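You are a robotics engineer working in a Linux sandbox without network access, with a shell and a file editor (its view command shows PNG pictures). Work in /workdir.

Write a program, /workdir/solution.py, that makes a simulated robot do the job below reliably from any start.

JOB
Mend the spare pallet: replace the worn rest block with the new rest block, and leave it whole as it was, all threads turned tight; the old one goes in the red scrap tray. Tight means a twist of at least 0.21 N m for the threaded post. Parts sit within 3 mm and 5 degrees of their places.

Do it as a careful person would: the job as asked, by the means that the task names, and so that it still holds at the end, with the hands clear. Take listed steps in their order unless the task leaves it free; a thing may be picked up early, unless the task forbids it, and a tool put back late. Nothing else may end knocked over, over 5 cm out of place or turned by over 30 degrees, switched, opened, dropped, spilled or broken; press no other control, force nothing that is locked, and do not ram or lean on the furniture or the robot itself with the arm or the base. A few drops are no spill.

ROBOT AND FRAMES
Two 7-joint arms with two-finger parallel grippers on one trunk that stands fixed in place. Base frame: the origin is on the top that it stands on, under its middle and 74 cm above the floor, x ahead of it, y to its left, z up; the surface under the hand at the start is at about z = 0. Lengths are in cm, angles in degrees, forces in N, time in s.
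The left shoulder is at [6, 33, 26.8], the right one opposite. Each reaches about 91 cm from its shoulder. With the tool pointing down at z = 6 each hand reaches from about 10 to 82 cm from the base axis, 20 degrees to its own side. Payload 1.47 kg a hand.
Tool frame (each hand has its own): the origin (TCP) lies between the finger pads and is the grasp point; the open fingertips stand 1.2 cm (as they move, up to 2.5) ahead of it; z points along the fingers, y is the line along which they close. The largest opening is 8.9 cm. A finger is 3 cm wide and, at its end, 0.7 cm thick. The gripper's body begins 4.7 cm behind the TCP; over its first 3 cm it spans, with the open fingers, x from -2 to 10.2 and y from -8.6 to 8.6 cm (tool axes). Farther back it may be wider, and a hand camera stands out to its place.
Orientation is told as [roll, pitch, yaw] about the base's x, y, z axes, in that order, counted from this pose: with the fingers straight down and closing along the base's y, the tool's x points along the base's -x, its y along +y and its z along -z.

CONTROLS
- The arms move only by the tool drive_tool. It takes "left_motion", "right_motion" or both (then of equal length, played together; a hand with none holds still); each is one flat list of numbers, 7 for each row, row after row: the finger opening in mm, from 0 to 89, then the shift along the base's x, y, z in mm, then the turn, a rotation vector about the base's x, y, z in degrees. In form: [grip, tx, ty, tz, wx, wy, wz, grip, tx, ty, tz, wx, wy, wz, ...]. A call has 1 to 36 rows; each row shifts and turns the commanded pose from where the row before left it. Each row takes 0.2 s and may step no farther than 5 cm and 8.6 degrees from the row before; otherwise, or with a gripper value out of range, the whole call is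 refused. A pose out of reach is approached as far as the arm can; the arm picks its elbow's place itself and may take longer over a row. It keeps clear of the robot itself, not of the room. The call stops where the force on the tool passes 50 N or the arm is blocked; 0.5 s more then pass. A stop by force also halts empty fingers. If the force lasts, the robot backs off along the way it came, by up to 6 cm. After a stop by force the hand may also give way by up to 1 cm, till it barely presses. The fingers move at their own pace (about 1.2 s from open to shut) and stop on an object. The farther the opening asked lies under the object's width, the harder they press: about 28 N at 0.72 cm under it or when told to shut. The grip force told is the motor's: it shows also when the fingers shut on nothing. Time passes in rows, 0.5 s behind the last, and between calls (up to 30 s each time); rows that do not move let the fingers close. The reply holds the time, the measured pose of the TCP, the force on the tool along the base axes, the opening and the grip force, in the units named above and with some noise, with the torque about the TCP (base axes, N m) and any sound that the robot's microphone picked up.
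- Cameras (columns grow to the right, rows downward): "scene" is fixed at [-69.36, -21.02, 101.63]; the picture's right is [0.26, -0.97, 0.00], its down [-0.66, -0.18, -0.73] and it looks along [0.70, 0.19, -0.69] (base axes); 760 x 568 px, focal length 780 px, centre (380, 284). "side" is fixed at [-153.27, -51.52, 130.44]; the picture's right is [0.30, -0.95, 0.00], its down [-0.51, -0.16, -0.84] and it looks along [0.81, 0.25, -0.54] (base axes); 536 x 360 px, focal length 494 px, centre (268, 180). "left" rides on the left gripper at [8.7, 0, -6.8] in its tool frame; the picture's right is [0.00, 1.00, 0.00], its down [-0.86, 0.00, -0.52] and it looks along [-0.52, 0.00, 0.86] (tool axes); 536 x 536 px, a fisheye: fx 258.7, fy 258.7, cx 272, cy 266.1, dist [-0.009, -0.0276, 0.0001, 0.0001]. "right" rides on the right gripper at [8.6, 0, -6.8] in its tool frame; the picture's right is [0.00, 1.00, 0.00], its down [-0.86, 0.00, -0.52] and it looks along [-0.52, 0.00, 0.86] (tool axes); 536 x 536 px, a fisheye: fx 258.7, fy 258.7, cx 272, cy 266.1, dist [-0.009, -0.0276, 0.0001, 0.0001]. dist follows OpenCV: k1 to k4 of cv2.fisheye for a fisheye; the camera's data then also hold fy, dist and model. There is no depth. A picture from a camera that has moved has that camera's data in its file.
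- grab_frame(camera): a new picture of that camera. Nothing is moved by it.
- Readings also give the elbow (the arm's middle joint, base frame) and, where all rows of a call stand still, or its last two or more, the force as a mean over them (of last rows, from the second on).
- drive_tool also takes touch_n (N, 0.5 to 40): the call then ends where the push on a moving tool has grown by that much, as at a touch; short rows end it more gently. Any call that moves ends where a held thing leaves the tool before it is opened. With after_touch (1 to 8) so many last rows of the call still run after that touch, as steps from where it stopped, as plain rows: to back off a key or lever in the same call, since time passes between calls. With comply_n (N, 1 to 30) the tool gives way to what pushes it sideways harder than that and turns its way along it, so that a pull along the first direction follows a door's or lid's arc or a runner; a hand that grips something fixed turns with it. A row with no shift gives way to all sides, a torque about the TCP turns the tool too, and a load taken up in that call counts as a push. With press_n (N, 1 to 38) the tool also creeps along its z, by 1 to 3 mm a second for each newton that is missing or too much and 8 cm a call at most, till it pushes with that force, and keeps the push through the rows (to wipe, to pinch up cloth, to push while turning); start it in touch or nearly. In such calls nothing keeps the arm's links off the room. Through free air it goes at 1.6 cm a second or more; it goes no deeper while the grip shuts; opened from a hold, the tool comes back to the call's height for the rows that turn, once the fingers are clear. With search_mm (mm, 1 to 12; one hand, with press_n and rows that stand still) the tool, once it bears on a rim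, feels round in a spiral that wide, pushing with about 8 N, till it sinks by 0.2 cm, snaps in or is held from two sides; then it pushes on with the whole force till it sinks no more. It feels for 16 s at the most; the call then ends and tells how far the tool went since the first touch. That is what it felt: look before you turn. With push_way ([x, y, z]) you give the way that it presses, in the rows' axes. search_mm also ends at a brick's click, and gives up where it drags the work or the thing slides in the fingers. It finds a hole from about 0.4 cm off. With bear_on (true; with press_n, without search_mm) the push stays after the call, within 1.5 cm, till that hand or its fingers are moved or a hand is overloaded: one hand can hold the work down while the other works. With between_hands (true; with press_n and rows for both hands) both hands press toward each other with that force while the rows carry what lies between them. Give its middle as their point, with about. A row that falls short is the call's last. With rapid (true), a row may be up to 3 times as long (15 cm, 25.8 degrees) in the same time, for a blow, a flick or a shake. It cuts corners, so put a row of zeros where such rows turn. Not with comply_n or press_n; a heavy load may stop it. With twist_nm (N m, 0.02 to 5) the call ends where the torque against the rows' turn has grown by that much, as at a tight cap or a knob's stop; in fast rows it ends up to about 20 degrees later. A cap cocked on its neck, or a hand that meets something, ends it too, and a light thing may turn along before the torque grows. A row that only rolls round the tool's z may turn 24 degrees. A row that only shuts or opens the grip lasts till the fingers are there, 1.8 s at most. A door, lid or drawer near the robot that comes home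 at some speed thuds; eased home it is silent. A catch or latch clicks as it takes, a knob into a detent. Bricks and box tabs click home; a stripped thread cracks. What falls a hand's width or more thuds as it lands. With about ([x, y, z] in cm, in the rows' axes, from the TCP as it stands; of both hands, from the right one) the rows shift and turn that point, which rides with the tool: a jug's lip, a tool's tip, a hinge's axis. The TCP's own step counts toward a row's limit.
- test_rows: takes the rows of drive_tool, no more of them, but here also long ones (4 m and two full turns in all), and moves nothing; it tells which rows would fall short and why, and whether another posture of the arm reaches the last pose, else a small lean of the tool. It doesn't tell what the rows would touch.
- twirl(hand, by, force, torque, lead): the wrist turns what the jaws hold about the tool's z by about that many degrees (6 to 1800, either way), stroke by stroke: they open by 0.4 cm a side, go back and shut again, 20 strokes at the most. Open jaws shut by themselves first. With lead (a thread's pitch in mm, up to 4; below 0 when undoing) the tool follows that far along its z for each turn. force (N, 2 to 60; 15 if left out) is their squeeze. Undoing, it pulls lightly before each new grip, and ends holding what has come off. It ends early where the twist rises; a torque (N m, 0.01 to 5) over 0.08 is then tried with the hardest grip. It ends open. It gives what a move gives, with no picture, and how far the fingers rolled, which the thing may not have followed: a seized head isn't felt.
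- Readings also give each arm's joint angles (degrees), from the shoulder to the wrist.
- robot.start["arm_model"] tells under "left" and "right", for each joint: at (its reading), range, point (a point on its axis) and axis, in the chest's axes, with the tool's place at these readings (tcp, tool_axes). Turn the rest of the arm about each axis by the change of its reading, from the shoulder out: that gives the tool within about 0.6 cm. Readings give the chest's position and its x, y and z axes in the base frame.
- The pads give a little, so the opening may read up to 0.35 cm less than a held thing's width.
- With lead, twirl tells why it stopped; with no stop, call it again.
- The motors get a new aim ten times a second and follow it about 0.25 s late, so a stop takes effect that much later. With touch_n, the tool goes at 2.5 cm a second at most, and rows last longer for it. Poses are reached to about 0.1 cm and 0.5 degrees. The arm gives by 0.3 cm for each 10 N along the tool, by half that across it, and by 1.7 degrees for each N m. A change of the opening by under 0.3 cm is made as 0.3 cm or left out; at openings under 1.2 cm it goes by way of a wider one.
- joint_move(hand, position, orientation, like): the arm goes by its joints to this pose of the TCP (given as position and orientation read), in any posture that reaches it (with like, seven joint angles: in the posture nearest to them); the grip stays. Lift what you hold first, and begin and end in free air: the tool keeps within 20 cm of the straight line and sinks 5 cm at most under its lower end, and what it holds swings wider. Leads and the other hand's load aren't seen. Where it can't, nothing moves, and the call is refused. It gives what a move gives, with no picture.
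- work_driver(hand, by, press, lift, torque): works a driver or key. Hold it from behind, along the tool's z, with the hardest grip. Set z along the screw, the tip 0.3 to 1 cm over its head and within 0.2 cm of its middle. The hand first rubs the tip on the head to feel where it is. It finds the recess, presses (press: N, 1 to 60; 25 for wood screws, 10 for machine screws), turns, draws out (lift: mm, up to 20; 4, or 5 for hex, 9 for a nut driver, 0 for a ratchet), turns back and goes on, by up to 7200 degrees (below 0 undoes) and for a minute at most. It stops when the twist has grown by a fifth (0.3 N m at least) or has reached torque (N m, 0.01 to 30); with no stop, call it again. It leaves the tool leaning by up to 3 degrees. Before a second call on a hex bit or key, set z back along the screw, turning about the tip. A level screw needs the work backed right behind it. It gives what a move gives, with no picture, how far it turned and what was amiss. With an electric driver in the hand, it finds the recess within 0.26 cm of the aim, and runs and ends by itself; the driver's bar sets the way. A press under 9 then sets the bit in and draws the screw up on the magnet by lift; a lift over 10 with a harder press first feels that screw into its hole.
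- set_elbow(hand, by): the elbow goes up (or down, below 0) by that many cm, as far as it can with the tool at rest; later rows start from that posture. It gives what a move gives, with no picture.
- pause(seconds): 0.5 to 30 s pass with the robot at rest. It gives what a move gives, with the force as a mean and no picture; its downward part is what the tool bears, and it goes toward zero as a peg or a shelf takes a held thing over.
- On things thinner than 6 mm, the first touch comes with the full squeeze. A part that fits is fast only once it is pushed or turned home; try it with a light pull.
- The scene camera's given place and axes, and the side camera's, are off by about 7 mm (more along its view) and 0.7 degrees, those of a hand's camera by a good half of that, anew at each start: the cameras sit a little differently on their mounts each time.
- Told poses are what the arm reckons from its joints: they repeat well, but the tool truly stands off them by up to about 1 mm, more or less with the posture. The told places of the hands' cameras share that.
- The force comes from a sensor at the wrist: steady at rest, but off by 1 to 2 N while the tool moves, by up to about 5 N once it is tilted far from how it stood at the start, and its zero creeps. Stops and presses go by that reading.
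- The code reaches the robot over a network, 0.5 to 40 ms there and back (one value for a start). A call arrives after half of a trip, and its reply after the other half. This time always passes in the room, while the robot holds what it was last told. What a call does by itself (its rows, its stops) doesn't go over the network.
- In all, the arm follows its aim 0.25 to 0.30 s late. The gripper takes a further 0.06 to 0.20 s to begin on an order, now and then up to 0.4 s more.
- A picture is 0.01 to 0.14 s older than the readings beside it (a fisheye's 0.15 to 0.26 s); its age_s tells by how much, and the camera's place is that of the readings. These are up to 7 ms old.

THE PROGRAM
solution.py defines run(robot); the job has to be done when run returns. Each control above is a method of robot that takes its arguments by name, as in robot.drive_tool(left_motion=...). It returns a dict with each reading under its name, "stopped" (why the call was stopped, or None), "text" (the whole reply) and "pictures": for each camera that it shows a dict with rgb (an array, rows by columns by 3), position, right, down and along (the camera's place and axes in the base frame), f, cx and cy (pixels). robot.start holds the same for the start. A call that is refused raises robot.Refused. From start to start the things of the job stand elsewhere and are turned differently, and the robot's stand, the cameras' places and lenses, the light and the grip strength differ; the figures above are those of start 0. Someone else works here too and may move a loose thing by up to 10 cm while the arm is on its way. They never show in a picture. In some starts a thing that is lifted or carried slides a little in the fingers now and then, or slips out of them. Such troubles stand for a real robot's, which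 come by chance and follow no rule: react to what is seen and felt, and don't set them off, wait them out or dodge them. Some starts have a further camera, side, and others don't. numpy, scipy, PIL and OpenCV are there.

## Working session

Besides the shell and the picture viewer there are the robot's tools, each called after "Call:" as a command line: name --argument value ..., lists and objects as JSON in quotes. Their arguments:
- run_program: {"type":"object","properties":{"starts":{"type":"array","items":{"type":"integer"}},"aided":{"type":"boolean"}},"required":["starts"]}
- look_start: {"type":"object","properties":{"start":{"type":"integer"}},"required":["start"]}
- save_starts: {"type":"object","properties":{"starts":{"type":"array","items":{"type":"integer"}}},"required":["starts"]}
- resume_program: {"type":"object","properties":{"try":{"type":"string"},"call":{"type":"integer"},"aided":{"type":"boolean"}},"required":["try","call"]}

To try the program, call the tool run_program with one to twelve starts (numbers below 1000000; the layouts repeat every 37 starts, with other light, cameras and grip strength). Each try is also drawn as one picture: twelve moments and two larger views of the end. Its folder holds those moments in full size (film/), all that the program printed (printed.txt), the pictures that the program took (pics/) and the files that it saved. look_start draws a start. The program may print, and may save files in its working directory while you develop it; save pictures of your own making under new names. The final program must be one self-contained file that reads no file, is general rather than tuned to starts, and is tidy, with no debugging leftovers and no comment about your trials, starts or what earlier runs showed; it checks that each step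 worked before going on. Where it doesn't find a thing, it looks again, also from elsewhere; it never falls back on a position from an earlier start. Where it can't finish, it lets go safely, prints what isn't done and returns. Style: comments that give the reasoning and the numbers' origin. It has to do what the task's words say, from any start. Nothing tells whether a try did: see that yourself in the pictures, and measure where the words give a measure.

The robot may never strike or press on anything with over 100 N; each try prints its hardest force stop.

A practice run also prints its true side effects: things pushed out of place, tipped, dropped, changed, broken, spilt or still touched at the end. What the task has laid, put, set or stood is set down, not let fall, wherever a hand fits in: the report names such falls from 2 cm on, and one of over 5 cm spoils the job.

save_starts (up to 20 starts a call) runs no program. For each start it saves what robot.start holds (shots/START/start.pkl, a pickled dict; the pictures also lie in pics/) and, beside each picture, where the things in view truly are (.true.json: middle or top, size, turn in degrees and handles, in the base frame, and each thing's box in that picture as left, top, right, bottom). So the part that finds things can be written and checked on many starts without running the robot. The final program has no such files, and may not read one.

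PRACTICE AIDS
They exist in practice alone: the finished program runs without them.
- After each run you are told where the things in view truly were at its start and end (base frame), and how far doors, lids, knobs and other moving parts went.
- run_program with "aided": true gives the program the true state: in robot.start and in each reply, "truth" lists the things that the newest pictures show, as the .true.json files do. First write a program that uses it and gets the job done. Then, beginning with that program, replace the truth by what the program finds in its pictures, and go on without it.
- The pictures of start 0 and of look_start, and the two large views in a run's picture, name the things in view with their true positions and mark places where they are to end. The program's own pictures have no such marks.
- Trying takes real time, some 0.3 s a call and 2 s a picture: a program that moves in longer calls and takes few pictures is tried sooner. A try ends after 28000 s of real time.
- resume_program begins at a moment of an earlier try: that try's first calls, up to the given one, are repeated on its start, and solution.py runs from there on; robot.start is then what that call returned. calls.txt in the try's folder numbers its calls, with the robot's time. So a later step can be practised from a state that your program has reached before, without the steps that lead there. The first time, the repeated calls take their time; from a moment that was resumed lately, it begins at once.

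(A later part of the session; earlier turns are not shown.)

```bash
cd /workdir && cat src/b_vis.py
```

```text
# ---------------------------------------------------------------- seeing

def ramp(value, zero, one):
    return np.clip((value - zero) / (one - zero), 0, 1)


def sample(image, pixels):
    """Interpolated values of an image at pixel positions; 0 outside it."""
    flat = np.clip(pixels.reshape(-1, 2), -9, 9999).astype(np.float32)
    count = len(flat)
    grid = np.resize(flat, (count // 1024 + 1, 1024, 2))   # remap limits each side's length
    values = cv2.remap(image, grid, None, cv2.INTER_LINEAR)
    return values.reshape(-1, *image.shape[2:])[:count].reshape(pixels.shape[:-1] + image.shape[2:])


class View:
    """A picture, its camera, and for each colour how well each pixel shows it."""

    def __init__(self, picture, mount=np.zeros(6), tool=None, opening=None):
        self.focal = np.array([picture["f"], picture.get("fy", picture["f"])])
        self.centre = np.array([picture["cx"], picture["cy"]])
        self.dist = picture.get("dist")
        axes = np.array([picture["right"], picture["down"], picture["along"]]).T
        self.told = frame(picture["position"], Rotation.from_matrix(axes).as_matrix())
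        self.remount(mount)
        self.screens = []         # (pose, size) boxes that may hide what is looked for
        rgb = picture["rgb"].astype(np.float32)
        self.valid = np.ones(rgb.shape[:2], np.float32)
        if tool is not None:
            self.hide_hand(tool, opening)
        # Most of any picture is grey table or wall: dividing by that grey takes
        # out brightness and colour cast.
        pixels = rgb[self.valid > 0][::7]
        grey = np.median(pixels[(pixels.min(1) > 0.72 * pixels.max(1)) & (pixels.min(1) > 50)], 0)
        self.light = (rgb / grey) ** 2.2          # blur is even-handed only in linear light
        self.tone = cv2.GaussianBlur(rgb / grey, (0, 0), 0.7)
        red, green, blue = np.moveaxis(self.tone, 2, 0)
        self.shows = {
            "blue": ramp((blue - np.maximum(red, green)) / (blue + 0.2), 0.2, 0.35),
            "red": ramp((red - np.maximum(green, blue)) / (red + 0.2), 0.2, 0.35),
            "black": ramp(self.tone.max(2), 0.6, 0.4),
            # In glare, red and green both run into their limit.
            "brass": ramp((green - blue) / (red + 0.2), 0.08, 0.16)
            * np.maximum(ramp(red - green, 0, 0.06), ramp(rgb[..., 0], 235, 248)),
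        }

    def remount(self, mount):
        self.pose = self.told @ nudge(mount)
        self.eye = self.pose[:3, 3]

    def project(self, points):
        seen = (points - self.eye) @ self.pose[:3, :3]
        if self.dist is None:
            return self.centre + self.focal * seen[..., :2] / np.maximum(seen[..., 2:], 1e-3)
        angle = np.minimum(np.arctan2(norm(seen[..., :2]), seen[..., 2]), 1.5)
        radius = angle * np.polyval([*self.dist[::-1], 1], angle ** 2)
        return self.centre + self.focal * unit(seen[..., :2]) * radius[..., None]

    def hide_hand(self, tool, opening):
        """Rule out the fisheye's black rim, the gripper's body and its fingers."""
        height, width = self.valid.shape
        rows, columns = np.mgrid[:height, :width]
        self.valid[np.hypot(columns - width / 2, rows - height / 2) > width / 2 - 6] = 0
        self.valid[int(self.project(placed(tool, [3.3, 0, -4.7]))[1]):] = 0
        inner, tip = opening / 2 - 0.1, fingertip(opening) + 0.15
        pad = lattice((-1.7, 1.7), (inner, inner + 1.3), (tip, -3.0))
        links = lattice((-2.2, 2.2), (inner, inner + 3.2), (-2.0, -4.7))
        for side, piece in itertools.product((1, -1), (pad, links)):
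            corners = self.project(placed(tool, piece.reshape(-1, 3) * [1, side, 1]))
            cv2.fillConvexPoly(self.valid, cv2.convexHull(corners.astype(np.int32)), 0)


def fingertip(opening):
    """How far the tips stand ahead of the TCP. They swing on links 5.7 cm long:
    1.2 cm when wide open, 2.5 cm when nearly shut."""
    return np.sqrt(5.7 ** 2 - (opening / 2 - 0.75) ** 2) - 3.14


def agreement(views, colour, points):
    """For each point, the share of views that show the colour there. Half a view
    is added against it, so that one view alone counts for less than several."""
    votes = count = 0
    for view in views:
        pixels = view.project(points)
        valid = sample(view.valid, pixels)
        votes, count = votes + valid * sample(view.shows[colour], pixels), count + valid
    return votes / (count + 0.5)


def outline(shape, pose, view):
    """Points of the shape (in its own frame) that make its outline in the view,
    their pixels, and the outward normals in the picture."""
    eye = placed(inverse(pose), view.eye)
    ahead = unit(unit(shape.vertices - eye).mean(0))
    across = np.linalg.svd(ahead[None])[2][1:]

    def flat(points):        # a pinhole picture, in which edges stay straight
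        return (points - eye) @ across.T / np.maximum((points - eye) @ ahead, 0.1)[:, None]

    hulls = [piece[cv2.convexHull(flat(piece).astype(np.float32), returnPoints=False).ravel()]
             for piece in shape.pieces]
    points, beside = [], []
    for hull in hulls:
        edges = np.roll(hull, -1, 0) - hull
        along = np.r_[0, np.cumsum(norm(edges))]
        marks = np.linspace(0, along[-1], 70, endpoint=False) + 0.1
        index = np.minimum(np.searchsorted(along, marks) - 1, len(hull) - 1)
        on_edge = hull[index] + unit(edges[index]) * (marks - along[index])[:, None]
        outward = unit(np.cross(edges[index], on_edge - eye))
        outward *= np.sign(np.sum(outward * (on_edge - hull.mean(0)), 1))[:, None]
        bare = np.ones(len(marks), bool)
        for other in hulls:
            if other is not hull:
                ring = flat(other).astype(np.float32)
                bare &= [cv2.pointPolygonTest(ring, tuple(map(float, spot)), False) < 0
                         for spot in flat(on_edge + 0.15 * outward)]
        points.append(on_edge[bare])
        beside.append(np.stack([unit(edges[index]), outward], 1)[bare])
    points, beside = np.vstack(points), np.vstack(beside)
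    pixels = view.project(placed(pose, points))
    along, outward = np.moveaxis(view.project(placed(pose, points[:, None] + 0.01 * beside)), 1, 0) - pixels
    normals = unit(along[:, ::-1] * [1, -1])
    normals *= np.sign(np.sum(normals * outward, 1))[:, None]
    keep = sample(view.valid, pixels[:, None] + normals[:, None] * [[-3], [3]]).min(1) > 0.9
    for screen in view.screens:
        keep &= ~crosses(*screen, view.eye, placed(pose, points))
    return points[keep], pixels[keep], normals[keep]


def match(shape, pose, views, band=2.5):
    """0 to 1: the share of the outline with the colour just inside and not just outside."""
    steps = []
    for view in views:
        _, pixels, normals = outline(shape, pose, view)
        inside, outside = sample(view.shows[shape.colour], pixels + normals * [[[-band]], [[band]]])
        steps.append(inside - outside)
    steps = np.concatenate(steps)
    return steps.sum() / max(len(steps), 30)


def edges_near(shape, pose, view, window):
    """Pair outline points with the colour's edges within the window (cm)."""
    points, pixels, normals = outline(shape, pose, view)
    reach = int(window * view.focal[0] / norm(placed(pose, shape.middle) - view.eye)) + 2
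    offsets = np.arange(-reach - 3, reach + 4)
    line = pixels[:, None] + normals[:, None] * offsets[:, None]
    shown = sample(view.shows[shape.colour], line)
    step = ndimage.correlate1d(shown, np.array([1, 1, 1, 0, -1, -1, -1]) / 3, mode="nearest")
    step *= ndimage.minimum_filter1d(sample(view.valid, line), 5)
    best = np.argmax(step * (1 - 0.4 * np.abs(offsets) / reach), 1)
    good = step[np.arange(len(best)), best] > 0.5
    points, normals, pixels = points[good], normals[good], line[np.arange(len(best)), best][good]
    # To a fraction of a pixel: the light across the edge is a blend of the light
    # on its two sides, and the inner share adds up to the edge's place.
    offsets = np.arange(-2.75, 3, 0.5)
    for _ in range(2):
        light = sample(view.light, pixels[:, None] + normals[:, None] * offsets[:, None])
        inner, outer = light[:, :2].mean(1, keepdims=True), light[:, -2:].mean(1, keepdims=True)
        share = np.sum((light - outer) * (inner - outer), 2) / (norm(inner - outer) ** 2 + 1e-6)
        pixels = pixels + normals * np.clip(share.sum(1) * 0.5 - 3, -1.5, 1.5)[:, None]
    return points, pixels, normals


# What a fit may change, of the three shifts and the three turns.
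FLAT, SHIFT, STANDING, LOOSE = [0, 1, 5], [0, 1, 2], [0, 1, 2, 5], [0, 1, 2, 3, 4, 5]


def fit(shape, pose, views, free, window=0.8):
    """Move the pose until the shape's outline lies on the edges in all views."""
    first = pose
    for reach in (window, window, window / 2, window / 4, 0.1, 0.1):
        pairs = [(view, *edges_near(shape, pose, view, reach)) for view in views]

        def moved(change):
            six = np.zeros(6)
            six[free] = change
            return shifted(spun(pose, turn(six[3:], 1), placed(pose, shape.middle)), six[:3])

        def misses(change):       # the last term holds still what the views leave open
            trial = moved(change)
            return np.concatenate(
                [np.sum((view.project(placed(trial, points)) - pixels) * normals, 1)
                 for view, points, pixels, normals in pairs]
                + [change * np.array([1, 1, 1, 0.1, 0.1, 0.1])[free]])

        pose = moved(least_squares(misses, np.zeros(len(free)), loss="cauchy",
                                   f_scale=0.3 + 3 * reach, max_nfev=8).x)
    if shape is POST:             # nothing shows how it is turned about its axis
        pose = pose @ level([0, 0, 0], bearing(first[:3, 0] @ pose[:3, :3]))
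    return pose


def lying_ways(shape):
    """The turns in which the shape can come to rest, upright first."""
    if shape is POST:
        ways = [(np.eye(3), [0]), (turn(Y, 90), range(0, 180, 10))]
    elif shape is BLOCK:          # on a side it rests on flange and top, 10 degrees past level
        ways = [(np.eye(3), range(0, 180, 15))]
        ways += [(turn(axis, 100), range(0, 360, 20)) for axis in (X, Y)]
        ways += [(turn(X, 180), range(0, 180, 20))]
    else:
        ways = [(np.eye(3), range(0, 180, 10))]
    return [turn(UP, yaw) @ way for way, yaws in ways for yaw in yaws]


def search(shape, views, centre, reach, taken, likely=()):
    """The best fitting pose of the shape within reach of a point, or None.

    Where all views show the shape's colour, there may be something of that
    colour. Each such clump is tried with the shape in each way it can lie, and so
    are the likely poses. Taken are (pose, size) boxes that hold something else."""
    step = 0.8
    grid = square(centre, reach, step, np.arange(0.5, shape.size[2] + 5, step))
    filled = agreement(views, shape.colour, grid) > 0.68
    for pose, size in taken:
        filled &= box_distance(pose, size, grid) > 0.5
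    labels, count = ndimage.label(filled)
    sizes = np.bincount(labels.ravel(), minlength=count + 1)[1:]
    found = [fit(shape, pose, views, free, 1.6) for pose in likely for free in (FLAT, LOOSE)]
    for label in np.argsort(-sizes)[:4]:
        if sizes[label] * step ** 3 < 0.1 * shape.size.prod():
            break
        middle = grid[labels == label + 1].mean(0)
        poses = []
        for axes in lying_ways(shape):
            rest = -((shape.vertices - shape.middle) @ axes[2]).min()
            for height in {rest, max(rest, middle[2])}:
                poses.append(frame([*middle[:2], height], axes) @ frame(-shape.middle))
        poses.sort(key=lambda pose: -match(shape, pose, views, 5))
        found += [fit(shape, pose, views, LOOSE, 1.6) for pose in poses[:3]]
    # An outline tells little of a small tilt, so each find is also tried level.
    for pose in [pose for pose in found if tilt(pose) < 25]:
        rest = RESTS[np.argmin(np.abs(RESTS - pose[2, 3]))]
        found.append(fit(shape, level([*pose[:2, 3], rest], bearing(pose[:3, 0])), views, FLAT))
    # A tilt has to fit clearly better than a level pose to be believed.
    found = [(match(shape, pose, views) - 0.01 * min(tilt(pose), 5), pose) for pose in found
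             if all(box_distance(*box, placed(pose, shape.middle)) > 0.3 for box in taken)]
    score, pose = max(found, key=lambda pair: pair[0], default=(0, None))
    return pose if score > 0.52 else None


def box_distance(pose, size, points):
    """Distance of points from a box that stands on the pose's origin."""
    beyond = np.abs(placed(inverse(pose), points) - UP * size[2] / 2) - np.asarray(size) / 2
    return norm(np.maximum(beyond, 0)) + np.minimum(beyond.max(-1), 0)


def crosses(pose, size, eye, points):
    """Whether the lines of sight to the points pass through such a box."""
    start, ends = (placed(inverse(pose), each) - UP * size[2] / 2 for each in (eye, points))
    shares = (np.multiply.outer([-0.5, 0.5], size)[:, None] - start) / (ends - start + 1e-9)
    enter, leave = shares.min(0).max(1), shares.max(0).min(1)
    return (enter < np.minimum(leave, 1)) & (leave > 0)


def guess_seat(views):
    """The point midway between two blue uprights 12 cm apart, or None."""
    grid = lattice(np.arange(0, 70, 0.75), np.arange(-65, 65, 0.75), np.linspace(6, 17.5, 6))
    # The views are not calibrated yet, which blurs a post by about 1 cm.
    blue = ndimage.maximum_filter(agreement(views, "blue", grid).mean(2), 2)
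    spots = grid[:, :, 0][blue > 0.2] * [1, 1, 0]
    blue = blue[blue > 0.2]
    best = np.argsort(-blue)[:400]
    spots, blue = spots[best], blue[best]
    paired = np.abs(norm(spots[:, None] - spots) - 12) < 1
    if not paired.any():
        return None
    first, second = np.unravel_index(np.argmax(paired * np.outer(blue, blue)), paired.shape)
    return (spots[first] + spots[second]) / 2


def hole_map(view, grid, step):
    """How well each point of a level grid looks like the middle of a corner hole."""
    pixels = view.project(grid)
    image = sample(view.tone, pixels).mean(-1)
    half = int(round(0.8 / step))
    disc = np.hypot(*np.mgrid[-half:half + 1, -half:half + 1]) * step > HOLE_RADIUS
    template = cv2.GaussianBlur(disc.astype(np.float32), (0, 0), 0.07 / step)
    score = np.pad(cv2.matchTemplate(image, template, cv2.TM_CCOEFF_NORMED), half)
    dark = image < 0.6 * ndimage.maximum_filter(image, 2 * half)
    return np.nan_to_num(score) * dark * sample(view.valid, pixels)


def holes_near(pallet, view, reach=0.8):
    """(hole, pixel) for each corner hole that shows about where the pose says."""
    found = []
    angles = np.radians(np.arange(0, 360, 15))
    spokes = np.c_[np.cos(angles), np.sin(angles), 0 * angles]
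    radii = np.arange(0.11, 0.9, 0.02)
    for hole, expected in zip(HOLES, placed(pallet, HOLES)):
        grid = square(expected, reach + 0.8, 0.05, [DECK])[:, :, 0]
        score = hole_map(view, grid, 0.05)
        if score.max() < 0.75:
            continue
        middle = grid[np.unravel_index(np.argmax(score), score.shape)]
        for _ in range(2):        # the dark length of each spoke gives the rim
            light = sample(view.tone, view.project(middle + spokes[:, None] * radii[:, None])).mean(-1)
            dark, bright = light[:, :4].mean(), light[:, -4:].mean(1, keepdims=True)
            rim = 0.1 + 0.02 * (1 - np.clip((light - dark) / np.maximum(bright - dark, 0.01), 0, 1)).sum(1)
            middle = middle + 2 * (rim[:, None] * spokes).mean(0)
        if rim.std() < 0.05 and abs(rim.mean() - HOLE_RADIUS) < 0.12:
            found.append((hole, view.project(middle)))
    return found


def search_pallet(views, centre, yaw=None):
    """The pallet's pose from the pattern of its holes, or None. The pattern is
    alike after half a turn: the seat is the side nearer to the given yaw or,
    without one, to the centre."""
    step = 0.1
    grid = square(centre, 34, step, [DECK])[:, :, 0]
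    # Each view may be 0.4 cm off before it is calibrated.
    score = np.mean([ramp(ndimage.maximum_filter(hole_map(view, grid, step), 9), 0.6, 0.8)
                     for view in views], 0).astype(np.float32)
    score = cv2.GaussianBlur(score, (0, 0), 2)
    peaks = (score == ndimage.maximum_filter(score, 15)) & (score > 0.3)
    spots = grid[peaks][np.argsort(-score[peaks])[:30]]
    best, pallet = 0, None
    for first, second in itertools.combinations(spots, 2):
        for one, other in itertools.permutations(HOLES, 2):
            if abs(norm(second - first) - norm(other - one)) < 0.8:
                pose = (level((first + second) / 2, bearing(second - first) - bearing(other - one))
                        @ frame(-(one + other) / 2))
                shown = sample(score, (placed(pose, HOLES) - grid[0, 0])[:, 1::-1] / step)
                side = (-norm(pose[:2, 3] - centre[:2]) / 30 if yaw is None else pose[:3, 0] @ heading(yaw))
                if (shown > 0.2).sum() >= 3 and shown.sum() + 1 + 0.3 * side > best:
                    best, pallet = shown.sum() + 1 + 0.3 * side, pose
    return pallet


def fit_pallet(pallet, views, mount=None):
    """The pallet's pose by its holes, or None if too few of them bear it out.
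    A given mount (the camera's error on the hand) is fitted along, in place."""
    seen = [(view, hole, pixel) for view in views for hole, pixel in holes_near(pallet, view)]
    if len({tuple(hole) for _, hole, _ in seen}) < 2:
        return None

    def moved(change):
        return pallet @ level([change[0], change[1], 0], change[2])

    def misses(change):
        if mount is not None:
            for view in views:
                view.remount(change[3:])
        pose = moved(change)
        # The mount is off by about 0.4 cm and 0.4 degrees, a hole by 0.2 pixels.
        return np.concatenate([view.project(placed(pose, hole)) - pixel for view, hole, pixel in seen]
                              + [change[3:] * 0.2 / 0.4])

    result = least_squares(misses, np.zeros(3) if mount is None else np.r_[0, 0, 0, mount],
                           loss="soft_l1", f_scale=0.3)
    if np.median(np.abs(misses(result.x)[:2 * len(seen)])) > 1.0:
        return None
    if mount is not None:
        mount[:] = result.x[3:]
    return moved(result.x)
```

```bash
cd /workdir && cat src/c_room.py src/d_arm.py
```

```text
# ---------------------------------------------------------------- keeping clear

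def box_points(xs, ys, zs, spacing=1.5):
    return lattice(*[np.linspace(*span, int(abs(span[1] - span[0]) / spacing) + 2)
                     for span in (xs, ys, zs)]).reshape(-1, 3)


def hand_points(opening):
    """Points all over the hand, in the tool's frame."""
    inner = opening / 2
    finger = np.vstack([box_points((-1.5, 1.5), (inner, inner + 0.8), (fingertip(opening), -1.5)),
                        box_points((-1.8, 1.8), (inner, inner + 3.0), (-2.0, -4.7))])
    body = box_points((-2.0, 4.0), (-6.5, 6.5), (-4.7, -7.7))
    wrist = box_points((-4.5, 4.5), (-5.5, 5.5), (-8.0, -24.0), 3)
    camera = box_points((4.0, 10.4), (-1.8, 1.8), (-5.0, -10.0))
    return np.vstack([finger, finger * [1, -1, 1], body, wrist, camera])


def shape_points(shape):
    return np.vstack([box_points(*np.c_[piece.min(0), piece.max(0)]) for piece in shape.pieces])


class Room:
    """How high things reach over each spot of the table."""

    STEP = 0.5
    GRID = lattice(np.arange(-25, 85, STEP), np.arange(-80, 80, STEP), [0])[:, :, 0]
    MARGINS = (0, 1, 2, 3.5)

    def __init__(self, boxes, other=0):
        self.heights = np.zeros(self.GRID.shape[:2]) + other
        for pose, size in boxes:
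            corners = placed(pose, slab(size[0], size[1], 0, (0, size[2])))
            cover = np.zeros(self.heights.shape, np.uint8)
            cv2.fillConvexPoly(cover, cv2.convexHull(self.cells(corners)[:, ::-1].astype(np.int32)), 1)
            self.heights = np.maximum(self.heights, cover * corners[:, 2].max())
        self.padded = {}
        for margin in self.MARGINS:
            cells = 2 * int(margin / self.STEP) + 1
            disc = cv2.getStructuringElement(cv2.MORPH_ELLIPSE, (cells, cells))
            self.padded[margin] = cv2.dilate(self.heights, disc)

    @classmethod
    def cells(cls, points):
        cells = np.rint((points - cls.GRID[0, 0])[..., :2] / cls.STEP).astype(int)
        return np.clip(cells, 0, np.array(cls.GRID.shape[:2]) - 1)

    @classmethod
    def at(cls, chart, points):
        return chart[tuple(np.moveaxis(cls.cells(points), -1, 0))]

    def rise(self, points, margin):
        """How far the points must go up to clear all within the margin beside them."""
        return (self.at(self.padded[margin], points) - points[..., 2]).max(-1)

    def tightness(self, points):
        """0 with room all round, more the nearer something is, 100 for a touch."""
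        costs = zip(self.MARGINS, (100, 8, 3, 1))
        return next((cost for margin, cost in costs if self.rise(points, margin) > 0), 0)


def column(x, y, width, height):
    """Boxes that together cover a round column."""
    return [(level([x, y, 0], yaw), (width, 0.42 * width, height)) for yaw in (0, 45, 90, 135)]


# The robot's own fixed parts: the mast's round foot, the plate on it, its pole,
# which leans backward, and the two arms' columns.
ROBOT_BOXES = (column(0, 0, 9.6, 8) + [(frame([-1.6, 0, 0]), (18.8, 6, 12)), (frame([-6, 0, 0]), (18, 6, 60))]
               + column(6, 33, 12.5, 30) + column(6, -33, 12.5, 30))


def table_tones(views):
    """For each view, its colours over the room's grid, and where it shows them."""
    pixels = [view.project(Room.GRID) for view in views]
    return [(sample(view.tone, spots), sample(view.valid, spots) > 0.99) for view, spots in zip(views, pixels)]


def bare_table(views, pallet):
    """Where on the room's grid at least two views show the table's own colour."""
    beside = box_distance(pallet @ frame(PALLET_MIDDLE - UP * DECK), (30, 18.5, 1), Room.GRID)
    votes = np.zeros(beside.shape)
    for tone, valid in table_tones(views):
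        tone = cv2.GaussianBlur(tone, (0, 0), 0.7) + 1e-3
        table = valid & (beside > 1) & (beside < 8)
        if table.sum() < 200:
            continue
        tone /= np.median(tone[table], 0)
        # The faintest thing on the table, the grey stand, differs by 10 % in hue;
        # the table's own shading stays within a quarter of its brightness.
        bright = tone.mean(2)
        votes = votes + valid * (np.ptp(tone, axis=2) < 0.055 * bright) * (np.abs(bright - 1) < 0.25)
    return ~ndimage.binary_opening(votes < 2, iterations=2)


def find_leaflet(views, pallet):
    """Boxes that cover the leaflet, none if it is not seen. It is an A3 board that
    leans back by 27 degrees. Its foot is a 42 cm line on the table, which faces
    the pallet and has the brighter paper behind it in all views."""
    tones, valid = zip(*table_tones(views))
    bright = np.ma.median(np.ma.array(np.mean(tones, 3), mask=~np.array(valid)), 0).filled(np.nan)
    best, foot = 0.6, None
    for yaw in range(0, 360, 2):
        facing = level(pallet[:3, 3] * [1, 1, 0], yaw)
        grid = placed(facing, lattice(np.arange(-45, 45, 1.0), np.arange(12, 50, 0.5), [0])[:, :, 0])
        strips = Room.at(bright, grid)
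        steps = np.nan_to_num(ramp(strips[:, 3:] - strips[:, :-3], 0.05, 0.25))
        score = ndimage.uniform_filter1d(steps, 42, 0, mode="constant")[21:-21]
        if score.max() > best:
            along, out = np.unravel_index(np.argmax(score), score.shape)
            best, foot = score.max(), level(grid[along + 21, out + 1], yaw)
    if foot is None:
        return []
    return [(foot @ frame(Y * (front + 20) / 2), (44, 20 - front, min(2 * front + 4, 27)))
            for front in range(0, 14, 2)]


# ---------------------------------------------------------------- moving

DOWN = np.diag([-1.0, 1.0, -1.0])     # the tool's axes at orientation [0, 0, 0]
MAX_TWIST = 135   # either side of the hand's natural yaw; beyond it the elbow swings wide


class Arm:
    """One arm, driven by absolute poses of its tool."""

    def __init__(self, robot, side):
        self.robot, self.side, self.reply = robot, side, robot.start
        self.shoulder = np.array([6.0, 33.0 if side == "left" else -33.0, 0])
        self.aim, self.opening = self.pose, self.read("gripper_width")
        self.load = None      # the width of what it holds

    def read(self, name):
        return np.array(self.reply[f"{self.side}_{name}"], float)

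    @property
    def pose(self):
        axes = Rotation.from_euler("xyz", self.read("orientation"), degrees=True).as_matrix()
        return frame(self.read("position"), axes @ DOWN)

    def holds(self):
        # A firm grip reads 22 to 29 N, fingers with nothing between them none.
        return (self.load is not None and self.read("gripper_force") > 10
                and abs(self.read("gripper_width") - self.load) < 0.4)

    def rows(self, poses):
        rows = []
        for before, pose in zip([self.aim] + poses, poses):
            rows += [np.clip(self.opening * 10, 0, 89), *(pose - before)[:3, 3] * 10, *turn_between(before, pose)]
        return [float(value) for value in rows]

    def play(self, poses, **guards):
        """Go through the poses. Tells whether one of the guards stopped the arm."""
        stopped = None
        while poses and not stopped:
            now, poses = poses[:36], poses[36:]
            try:
                self.reply = self.robot.drive_tool(**{self.side + "_motion": self.rows(now)}, **guards)
            except self.robot.Refused as refusal:
                raise Trouble(f"the move was refused ({refusal})") from None
            stopped = self.reply["stopped"]
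            # The next rows start where the last ones aimed, unless the arm did not get there.
            short = norm((self.pose - now[-1])[:3, 3]) > 1 or norm(turn_between(self.pose, now[-1])) > 4
            self.aim = self.pose if stopped or short or "press_n" in guards else now[-1]
            if self.load is not None and not self.holds():
                raise Trouble("it slipped out of the fingers")
        if stopped and not guards:
            raise Trouble("the arm was stopped: " + stopped)
        return bool(stopped)

    def line(self, goal, step=2.5, rest=0, **guards):
        start = self.aim
        shift, rotation = (goal - start)[:3, 3], turn_between(start, goal)
        count = int(max(norm(shift) / step, norm(rotation) / 8)) + 1
        poses = [shifted(spun(start, turn(rotation, share)), shift * share)
                 for share in np.arange(1, count + 1) / count]
        return self.play(poses + [goal] * rest, **guards)

    def rest(self, rows=3, **guards):
        return self.play([self.aim] * rows, **guards)

    def lift(self):
        """The upward force on the tool, as a mean over the last rows at rest."""
        return self.read("mean force")[2]

    def open(self, opening):
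        self.opening, self.load = min(opening, 8.9), None
        self.rest(1)

    def grip(self, width):
        """Squeeze fully (that takes 0.72 cm under the width), but no farther, so
        that fingers that lose their load do not sweep it aside."""
        self.opening = width - 1.0
        self.rest(3)
        self.load = width
        if not self.holds():
            self.load = None
            raise Trouble("the fingers did not close on it")

    def roll(self, degrees, rise=0.0):
        """Poses that turn the tool about the upright through its TCP."""
        count = int(abs(degrees) / 23.5) + 1      # such rows may turn 24 degrees
        return [shifted(spun(self.aim, turn(UP, degrees * share)), UP * rise * share)
                for share in np.arange(1, count + 1) / count]

    def settle(self, goal, point):
        """Bring the tool to the goal more exactly than the 0.1 cm and 0.5 degrees
        of a plain move, judged at a point in its frame. Friction in the joints
        leaves the same error after the same approach, so each try comes from above."""
        aim = goal
        self.line(shifted(aim, UP * 0.8))
        for attempt in range(3):
            self.play([shifted(aim, UP * 0.8)] * (2 * bool(attempt)) + [shifted(aim, UP * 0.4), aim, aim])
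            miss = placed(goal, point) - placed(self.pose, point)
            if norm(miss[:2]) < 0.04 and norm(turn_between(self.pose, goal)) < 0.45:
                break
            aim = goal @ inverse(self.pose) @ aim

    def polar(self, pose):
        """Bearing and distance from the shoulder, height, twist and lean of a pose.
        At twist 0 the camera is on the far side, and joint 7 mid-range."""
        out = pose[:3, 3] - self.shoulder
        back = -pose[:3, 2]
        lean = unit(np.cross(UP, back)) * np.degrees(np.arccos(np.clip(back[2], -1, 1)))
        twist = wrap(bearing(turn(lean, -1) @ pose[:3, 0]) - bearing(out))
        return np.array([bearing(out), norm(out[:2]), out[2], twist, *(turn(UP, -bearing(out)) @ lean)[:2]])

    def unpolar(self, way, distance, height, twist, *lean):
        axes = turn(UP, way) @ turn([*lean, 0], 1) @ turn(UP, twist + 180) @ DOWN
        return frame(self.shoulder + heading(way) * distance + UP * height, axes)

    def upright(self, point, twist=0):
        """The tool straight down at a point."""
        out = point - self.shoulder
        return self.unpolar(bearing(out), norm(out[:2]), out[2], twist, 0, 0)

    def swing(self, *corners):
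        """Closely spaced poses through polar corners. Going round the shoulder like
        this keeps the elbow up and the wrist unwound."""
        poses = [self.unpolar(*corners[0])]
        for start, goal in zip(corners, corners[1:]):
            # Fine enough that no point of the hand jumps more than about 2 cm.
            count = int(np.max(np.abs(goal - start) / [3, 2, 3, 10, 5, 5])) + 1
            poses += [self.unpolar(*values) for values in np.linspace(start, goal, count + 1)[1:]]
        return poses

    def follow(self, poses, step):
        """Go along closely spaced poses in rows of the given length, and come to rest."""
        poses = [self.aim] + poses
        time = np.cumsum([0] + [max(norm((b - a)[:3, 3]) / step, norm(turn_between(a, b)) / 8.2) + 1e-6
                                for a, b in zip(poses, poses[1:])])
        rows = []
        for moment in np.linspace(0, time[-1], int(time[-1]) + 2)[1:]:
            index = np.searchsorted(time, moment - 1e-9) - 1
            before, after = poses[index:index + 2]
            share = (moment - time[index]) / (time[index + 1] - time[index])
            rows.append(shifted(spun(before, turn(turn_between(before, after), share)),
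                                (after - before)[:3, 3] * share))
        self.play(rows + [poses[-1]] * 2)
        if norm((self.aim - poses[-1])[:3, 3]) > 0.5 or norm(turn_between(self.aim, poses[-1])) > 2:
            raise Trouble("the arm fell short")

    def rise(self):
        """Straight up, to where the hand is over everything on the table."""
        self.line(shifted(self.aim, UP * max(36 - self.aim[2, 3], 0)), step=4)

    def park(self):
        """Out of the other arm's way. A wall may stand close by, so the hand first
        draws in along its own arm, and then feels its way round to straight ahead."""
        self.rise()
        now = self.polar(self.aim)
        drawn = np.r_[now[0], min(now[1], 23), now[2:]]
        self.follow(self.swing(now, drawn), 4)
        if self.play(self.swing(drawn, np.r_[0, drawn[1:]])[1:], touch_n=8):
            touched = self.polar(self.aim)
            self.play(self.swing(touched, touched + [np.sign(now[0]) * 10, 0, 0, 0, 0, 0])[1:])

    def reaches(self, *routes):
        """Whether the arm can go along these routes in turn. A call takes 36 rows."""
        poses = []
        for route in routes:
            picks = np.unique(np.linspace(0, len(route) - 2, 36 // len(routes) - 1).round().astype(int))
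            poses += [route[index] for index in picks] + route[-1:]
        try:
            return "short" not in self.robot.test_rows(**{self.side + "_motion": self.rows(poses)})["text"]
        except self.robot.Refused:
            return False
```

```bash
cd /workdir && sed -n 1,420p src/e_job.py
```

```text
# ---------------------------------------------------------------- the job

STROKE = 260            # degrees of one stroke of the wrist
LEAD = 0.125 * STROKE / 360     # how far a post goes in a stroke, at 1.25 mm pitch
TIGHT = 0.21            # N m, as asked
FIRM = 0.38             # N m, what is aimed for, to have a margin
# Heights over the deck of each part's underside: where it belongs, and where it
# would stand on the tops of dowels, block or studs instead of going over them.
HOME = {BLOCK: 0.0, KEEPER: 1.2, POST: 2.2}
RIM = {BLOCK: 1.0, KEEPER: 6.6, POST: 3.6}
THREAD = 0.56           # a post not yet screwed in stands that much higher


class Part:
    def __init__(self, name, shape, pose, along=0.0):
        self.name, self.shape, self.pose = name, shape, pose
        self.home = frame([along, 0, HOME.get(shape, 0)])     # in the pallet's frame
        self.lost = False     # whether it must be searched for
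        self.grip = self.in_hand = None       # while it is held: how, and its pose in the tool's frame

    @property
    def middle(self):
        return placed(self.pose, self.shape.middle)

    @property
    def lying(self):
        return tilt(self.pose) > 40

    def boxes(self):
        return [(self.pose @ frame(UP * piece[:, 2].min()), np.ptp(piece, axis=0)) for piece in self.shape.pieces]


class Grip:
    """A way to hold a part: the tool's pose in the part's frame. The fingers close
    along the given bearing, lean about that line, and may be shifted along the part."""

    def __init__(self, shape, closing=90, lean=0, along=0):
        self.width = 3.0 if shape is POST else np.ptp(shape.pieces[-1] @ heading(closing))
        self.opening = self.width + 2.2
        # The pads take a post by its top 4.5 cm (more when it has to be stood up),
        # the block by its body, and the keeper just down to its underside. They
        # still hold when they go less deep by the slack.
        height, self.slack = {POST: (11.7 - abs(lean) / 25, 2.0), BLOCK: (5.1 - abs(lean) / 50, 2.3),
                              KEEPER: (2.15, 0.45)}[shape]
        self.tool = frame([along, 0, height], turn(UP, closing - 90) @ turn(Y, lean) @ DOWN)
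        self.cost = abs(along) + (3 if shape is BLOCK and self.width > 4 else 0)

    def keep_off(self, room, pose):
        """Back out until the tips clear what lies under them. Tells whether they do."""
        tips = box_points((-1.5, 1.5), (self.opening / 2, self.opening / 2 + 0.8), [fingertip(self.width)] * 2)
        tool = pose @ self.tool
        back = (room.rise(placed(tool, np.vstack([tips, tips * [1, -1, 1]])), 0) + 0.15) / max(-tool[2, 2], 0.3)
        self.tool = self.tool @ frame(-UP * max(back, 0))
        self.cost += 2 * max(back, 0)
        return back < self.slack


class Job:
    def __init__(self, robot):
        self.robot = robot
        self.arm = self.idle = self.pallet = None
        self.mount = np.zeros(6)      # the hand camera's error
        self.parts = []
        self.reserved = None          # where the keeper plate is to be put aside
        self.bare = False             # where the table is free
        self.leaflet = []             # boxes that cover the leaflet
        self.other = 0                # heights of whatever else is on the table
        self.step = "find the pallet"

    # ------------------------------------------------------------ looking

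    def look(self):
        """A picture from the hand, which must have come to rest."""
        picture = self.robot.grab_frame(camera=self.arm.side)["pictures"][self.arm.side]
        return View(picture, self.mount, self.arm.pose, self.arm.read("gripper_width"))

    def look_round(self, point, height, twists=(-110, 0, 110)):
        """Views from all sides of a point: the camera circles it as the hand turns.
        Where the hand has no room, it looks from farther out in front of the arm."""
        out = (point - self.arm.shoulder) * [1, 1, 0]
        point = self.arm.shoulder + unit(out) * np.clip(norm(out), 22, 62) + UP * height
        aside = unit((self.arm.shoulder + X * 30 - point) * [1, 1, 0])
        room, views = self.room(), []
        for twist in sorted(twists, reverse=bool(self.arm.polar(self.arm.aim)[3] > 0)):
            for distance in (0, 6, 12, 18):
                pose = self.arm.upright(point + aside * distance, twist)
                rise = max(room.rise(placed(pose, hand_points(self.arm.opening)), 3.5) + 2, 0)
                route = self.find_route(shifted(pose, UP * rise)) if rise < 14 else None
                if route:
                    self.arm.follow(route, 4)
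                    views.append(self.look())
                    break
        return views or [self.look()]

    def pallet_boxes(self):
        """Deck, studs, dowels, and the brass bar with its pins."""
        boxes = [(PALLET_MIDDLE - UP * DECK, (30, 18.5, DECK)), (0 * X, (4.6, 0.6, 1.0)), (BAR, (17, 4, 1.4))]
        for side in (-1, 1):
            boxes += [(X * 6 * side, (0.8, 0.8, 3.6)), (BAR + X * 6.5 * side, (0.8, 0.8, 3.2))]
        return [(self.pallet @ frame(place), size) for place, size in boxes]

    def boxes(self, without=None):
        boxes = ROBOT_BOXES + self.leaflet + [(frame(self.idle.aim[:3, 3] - UP * 3), (14, 17, 30))]
        if self.pallet is not None:
            boxes += self.pallet_boxes()
        for part in self.parts:
            if part is not without and part.in_hand is None:
                boxes = boxes + part.boxes()
        return boxes

    def room(self, without=None):
        return Room(self.boxes(without), self.other)

    def screened(self, views, part):
        """The views, told what may hide the part: the other parts on the pallet."""
        for view in views:
            view.screens = [box for other in self.parts for box in other.boxes()
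                            if other is not part and other.in_hand is None and self.on_pallet(other)]
        return views

    def use(self, arms, side):
        """Work with one arm, and keep the other one aside."""
        self.arm, self.idle = arms[side], arms["left" if side == "right" else "right"]
        self.idle.park()
        self.arm.rise()
        self.arm.open(8.9)

    def survey(self):
        """Find all things, and learn how the hand's camera sits."""
        arms = {side: Arm(self.robot, side) for side in ("left", "right")}
        views = [View(picture, tool=arms[name].pose, opening=arms[name].opening) if name in arms else View(picture)
                 for name, picture in self.robot.start["pictures"].items()]
        for side, way in ((None, 0), ("left", -40), ("right", 40)):
            if side:          # the first pictures did not do: look from over the middle
                self.use(arms, side)
                views = self.look_round(self.arm.shoulder + heading(way) * 26, 36)
            seat = guess_seat(views)
            if seat is None:
                continue
            self.use(arms, "left" if seat[1] > 0 else "right")
            views = self.look_round(seat, 29, (-120, -60, 0, 60, 120))
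            seat = guess_seat(views)
            pallet = None if seat is None else search_pallet(views, seat)
            self.pallet = None if pallet is None else fit_pallet(pallet, views, self.mount)
            if self.pallet is not None:
                break
        else:
            raise GiveUp("the pallet is nowhere to be seen")

        self.posts = [Part("post", POST, None, along) for along in STUDS]
        self.keeper, self.worn = Part("keeper plate", KEEPER, None), Part("worn block", BLOCK, None)
        self.parts = self.posts + [self.keeper, self.worn]
        for part in self.parts:
            part.pose = self.pallet @ part.home
        self.leaflet = find_leaflet(views, self.pallet)
        self.new, self.tray = Part("new block", BLOCK, None), Part("scrap tray", TRAY, None)
        for part in (self.tray, self.new):
            self.step = "find the " + part.name
            self.discover(part, views)
            self.parts.append(part)
        self.chart(views)

    def chart(self, views):
        """Note where the table is bare. What covers it besides the known things is
        taken to be as high as the post stand."""
        self.bare = self.bare | bare_table(views, self.pallet)
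        known = ndimage.distance_transform_edt(Room(self.boxes()).heights == 0) * Room.STEP
        self.other = 3.0 * ~self.bare * (known > 1.5)

    def discover(self, part, views):
        """Search the whole table for a part, from more places if need be."""
        seat = self.pallet[:3, 3]
        for way in (None, 60, -60, 0, 110, -110):
            centre = seat if way is None else self.arm.shoulder + heading(way) * 36
            part.pose = search(part.shape, views if way is None else self.look_round(centre, 32),
                               centre, 45, self.boxes())
            if part.pose is not None:
                return self.straighten(part)
        raise GiveUp(f"the {part.name} is nowhere to be seen")

    def straighten(self, part):
        """Make use of how a part must lie: level ones rest on table or deck."""
        if part.shape in (POST, KEEPER) and tilt(part.pose) > 90:     # both ends look alike
            part.pose = spun(part.pose, turn(part.pose[:3, 1], 180), part.middle)
        if tilt(part.pose) < (5 if part.shape is BLOCK else 3):
            foot = part.pose[:3, 3].copy()
            if np.abs(RESTS - foot[2]).min() < 0.7:
                foot[2] = RESTS[np.argmin(np.abs(RESTS - foot[2]))]
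            part.pose = level(foot, bearing(part.pose[:3, 0]))

    def recover(self, part):
        """Find a part that is not where it was."""
        taken = [box for other in self.parts if other is not part and other.shape is part.shape
                 for box in other.boxes()] + ROBOT_BOXES
        if part.shape is KEEPER:      # the bar is brass too, but nothing else is as high as its top
            taken.append((self.pallet @ frame(BAR - UP * DECK), (17, 4, DECK + 1.2)))
        for height, reach in ((24, 20), (34, 45)):
            views = self.look_round(part.middle, height)
            self.check_pallet(views)
            likely = [self.pallet @ part.home, part.pose, shifted(part.pose, -UP * part.pose[2, 3])]
            # Its place on the pallet may have been taken by its twin.
            pose = search(part.shape, self.screened(views, part), part.middle, reach, taken,
                          likely if part is not self.tray else ())
            if pose is not None:
                part.pose, part.lost = pose, False
                self.straighten(part)
                self.chart(views)
                if part.shape is POST and part.lying:
                    self.find_bore(part)
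                return
        raise Trouble("it is nowhere to be seen")

    def find_bore(self, post):
        """Turn a lying post's frame so that its underside is the end with the dark bore."""
        ends = [post.pose, spun(post.pose, turn(post.pose[:3, 1], 180), post.middle)]
        angles = np.radians(np.arange(0, 360, 30))
        ring = np.c_[np.cos(angles), np.sin(angles), 0 * angles]
        shades = []       # the light in the middle of each end against that round it
        for end in ends:
            view = self.face(end)
            if view is None:
                shades.append(0.85)
                continue
            end = fit(POST, end, [view], FLAT)
            middle, rim = (sample(view.tone[..., 2], view.project(placed(end, radius * ring))) for radius in (0.2, 0.95))
            shades.append(middle.mean() / np.median(rim))
            if shades[-1] < 0.7:
                break
        post.pose = ends[int(np.argmin(shades))]

    def face(self, end):
        """A view of a lying post's underside from 10 cm before it, or None."""
        room, hand = self.room(), hand_points(self.arm.opening)
        outward = bearing(-end[:3, 2])
        eye = end[:3, 3] * [1, 1, 0] + (heading(outward) + UP) * 10
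        poses = [frame(eye - heading(way) * 8.7, turn(UP, way + 180) @ DOWN) for way in outward + np.arange(-90, 91, 30)]
        poses = [shifted(pose, UP * max(room.rise(placed(pose, hand), 2) + 1.5, 0)) for pose in poses]
        for pose in sorted(poses, key=lambda pose: pose[2, 3] + 0.5 * gap(pose, end)):
            route = pose[2, 3] < 26 and abs(self.arm.polar(pose)[3]) <= MAX_TWIST and self.find_route(pose)
            if route:
                self.arm.follow(route, 4)
                return self.look()
        return None

    def check_pallet(self, views):
        """Follow the pallet, and what is on it, if it has been pushed or moved."""
        pallet = fit_pallet(self.pallet, views)
        if pallet is None:
            pallet = search_pallet(views, self.pallet[:3, 3], bearing(self.pallet[:3, 0]))
            pallet = None if pallet is None else fit_pallet(pallet, views)
        # Smaller differences are within what a single view can tell.
        if pallet is not None and (gap(pallet, self.pallet) > 0.25 or norm(turn_between(pallet, self.pallet)) > 1.2):
            for part in self.parts:
                if part.in_hand is None and self.on_pallet(part):
                    part.pose = pallet @ inverse(self.pallet) @ part.pose
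            self.pallet = pallet

    def confirm(self, part, view, window=1.0):
        """Check that a part lies about where it is thought to, and correct that."""
        pose = fit(part.shape, part.pose, self.screened([view], part), FLAT, window)
        if match(part.shape, pose, [view]) < 0.5:
            part.lost = True
            raise Trouble("it is not where it was")
        moved, part.pose = gap(pose, part.pose), pose
        return moved

    def on_pallet(self, part):
        """Whether a part is at its place, or for a post at least on its stud."""
        offset = placed(inverse(self.pallet @ part.home), part.pose[:3, 3])
        return (norm(offset[:2]) < 0.5 and -0.5 < offset[2] < (0.8 if part.shape is POST else 0.35)
                and tilt(part.pose) < (3 if offset[2] > 0.35 else 6))

    def in_tray(self, part):
        """Whether a part's middle is well inside the walls, and it is down on the floor."""
        pose = inverse(self.tray.pose) @ part.pose
        return ((np.abs(placed(pose, part.shape.middle)[:2]) < TRAY.size[:2] / 2 - 1.5).all()
                and placed(pose, part.shape.vertices)[:, 2].min() < 1.0)

    # ------------------------------------------------------------ planning

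    def spots(self, part):
        """Poses on bare table to put a part aside in, each with its cost."""
        taken = Room(self.boxes(part)).heights > 0
        free = ndimage.distance_transform_edt(self.bare & ~taken) * Room.STEP
        points = square(self.pallet[:3, 3], 34, 1.0, [0]).reshape(-1, 3)
        reach = norm(points - self.arm.shoulder)
        cost = 0.3 * norm(points - part.middle * [1, 1, 0]) + 2 * np.maximum(24 - reach, 0) + np.maximum(reach - 55, 0)
        # A standing post is taller than the hand's camera passes when it works
        # low, and that sweeps 10.4 cm round the TCP.
        posts = [(post.middle, 14 if part.shape is not POST else 9) for post in self.posts
                 if post is not part and not self.on_pallet(post)]
        if part.shape is POST:
            posts += [(self.pallet[:3, 3], 15), (self.new.middle, 15), (self.tray.middle, 15), (self.reserved, 14)]
        for point, distance in posts:
            cost += 2 * np.maximum(distance - norm((points - point)[:, :2]), 0)
        yaws = [0] if part.shape is POST else np.arange(0, 180, 15)
        half = part.shape.size / 2
        spine = np.linspace(half[1] - half[0], half[0] - half[1], 5)[:, None]
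        slack = np.array([Room.at(free, points[:, None] + spine * heading(yaw)).min(1) for yaw in yaws]) - half[1]
        cost = cost + 1.2 * np.maximum(6 - slack, 0) + 20 * np.maximum(2 - slack, 0)
        found = []
        for _ in range(5):
            way, index = np.unravel_index(np.argmin(cost), cost.shape)
            found.append((level(points[index], yaws[way]), cost[way, index]))
            cost[:, norm(points - points[index]) < 4] = np.inf
        return found

    def routes(self, room, start, goal, points, loaded):
        """Ways for the hand (with its points) from pose to pose over whatever is
        in between, the lowest and shortest first. They differ in which of swinging,
        reaching out and twisting comes first. A load goes just over things, so that
        it cannot fall far; the empty hand goes higher."""
        first, last = self.arm.polar(start), self.arm.polar(goal)
        found = []
        for way, out, twist in itertools.product((0.5, 0, 1), repeat=3):
            poses = self.arm.swing(first, first + (last - first) * [way, out, 0.5, twist, 0.5, 0.5], last)
            hands = np.array([placed(pose, points) for pose in poses])
            rises = room.rise(hands, 2)
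            beside = rises > 22           # too high to go over, so it has to go close by
            rises = np.where(beside, room.rise(hands, 0), rises) + (1.0 if loaded else 2.5)
            own = np.array([pose[2, 3] for pose in poses])
            heights = own + np.clip(ndimage.maximum_filter1d(rises, 3), 0, 22)
            # No dips between two humps.
            heights = np.minimum(np.maximum.accumulate(heights), np.maximum.accumulate(heights[::-1])[::-1])
            if not loaded:
                away = np.array([min(gap(pose, start), gap(pose, goal)) for pose in poses])
                heights = np.maximum(heights, np.minimum(own + away, 18))
            cost = heights.max() + heights.mean() + 0.2 * len(poses) + 10 * beside.mean() + 100 * (rises.max() > 25)
            found.append((cost, [shifted(pose, UP * rise) for pose, rise in zip(poses, heights - own)] + [goal]))
        return [route for _, route in sorted(found, key=lambda pair: pair[0])]

    def grips(self, part, room):
        """The ways to take hold of a part as it lies."""
        if part.in_hand is not None:
            return [part.grip]
        if part.shape is POST and self.on_pallet(part):
            return [Grip(POST)]
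        across = bearing(np.cross(UP, part.pose[:3, 2]) @ part.pose[:3, :3])
        closings = {POST: (across, across + 180) if part.lying else range(0, 360, 30),
                    BLOCK: (90, 270, 0, 180), KEEPER: (90, 270)}[part.shape]
        leans = (45, -45, 60, -60, 75, -75, 90, -90) if part.lying else (0, 12, -12, 24, -24, 36, -36)
        shifts = (0, 4.5, -4.5) if part.shape is KEEPER else (0,)
        grips = [Grip(part.shape, *way) for way in itertools.product(closings, leans, shifts)]
        return [grip for grip in grips if grip.keep_off(room, part.pose)]

    def awkward(self, room, tool, opening):
        """A cost for a pose of the hand; from 100 on it will not do."""
        _, _, _, twist, *lean = self.arm.polar(tool)
        wrist = norm((tool[:3, 3] - 25 * tool[:3, 2] - self.arm.shoulder)[:2])
        return (room.tightness(placed(tool, hand_points(opening))) + 2 * (twist / 90) ** 2
                + 100 * (abs(twist) > MAX_TWIST + 25) + 0.2 * max(abs(twist) - MAX_TWIST, 0)
                + 0.1 * norm(np.array(lean)) + 0.8 * max(19 - wrist, 0))

    def choose(self, part, goals):
        """The easiest grip and goal that have room and are in reach, or None.

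        Goals are (pose, cost); all of a part's like turns are tried too."""
        room, options = self.room(part), []
        for grip in self.grips(part, room):
            start = part.pose @ grip.tool
            if part.shape is POST and self.on_pallet(part):
                start = self.arm.upright(start[:3, 3])
            cost = grip.cost + self.awkward(room, start, grip.opening)
            spins = range(0, 360, 30) if part.shape is POST or part.lying else (0, 180)
            for (goal, extra), spin in itertools.product(goals, spins if cost < 100 else ()):
                end = goal @ level([0, 0, 0], spin) @ grip.tool
                swing = abs(self.arm.polar(end)[3] - self.arm.polar(start)[3])
                # The keeper plate fits both ways round, but goes back as it was if it can.
                flipped = part is self.keeper and spin > 0 and goal[2, 3] > DECK
                ending = self.awkward(room, end, grip.opening)
                if ending < 100:
                    options.append((cost + extra + ending + swing / 60 + 8 * flipped, grip, start, end))
        options.sort(key=lambda option: option[0])
        hand, ways_in, failures = hand_points(self.arm.opening), {}, 0
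        for _, grip, start, end in options:
            if grip not in ways_in:
                routes = self.routes(self.room(), self.arm.aim, start @ frame(-UP * 9), hand, False)
                ways_in[grip] = next((route + [start] for route in routes[:3]
                                      if self.arm.reaches(route + [start])), None)
            if ways_in[grip] is None:
                continue
            load = np.vstack([hand, placed(inverse(grip.tool), shape_points(part.shape))])
            routes = self.routes(room, start, end, load, True)
            if any(self.arm.reaches(ways_in[grip], route) for route in routes[:3]):
                return grip, end @ inverse(grip.tool)
            failures += 1
            if failures > 20:
                break
        return None

    def plan(self, part, goals):
        """A grip and a goal. A part that leaves the fingers no room is dragged clear."""
        choice = self.choose(part, goals)
        if choice is None and part.in_hand is None and not self.on_pallet(part):
            self.drag(part)
        if choice is None:
            raise Trouble("the hand could not get round it")
        return choice

    # ------------------------------------------------------------ handling

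    def find_route(self, goal, part=None):
        """The best route to a pose that the arm can follow, or None."""
        points = hand_points(self.arm.opening)
        if part:
            points = np.vstack([points, placed(part.in_hand, shape_points(part.shape))])
        routes = self.routes(self.room(), self.arm.aim, goal, points, bool(part))
        return next((route for route in routes[:12] if self.arm.reaches(route)), None)

    def travel(self, goal, part=None):
        """Go to a pose. A load goes slowly, so that it stays on its feet if it slips."""
        route = self.find_route(goal, part)
        if not route:
            raise Trouble("the arm finds no way there")
        self.arm.follow(route, 1.6 if part else 4)

    def approach(self, part, grip, twist=None):
        """Bring the open fingers round a part, checking it from afar and close up."""
```

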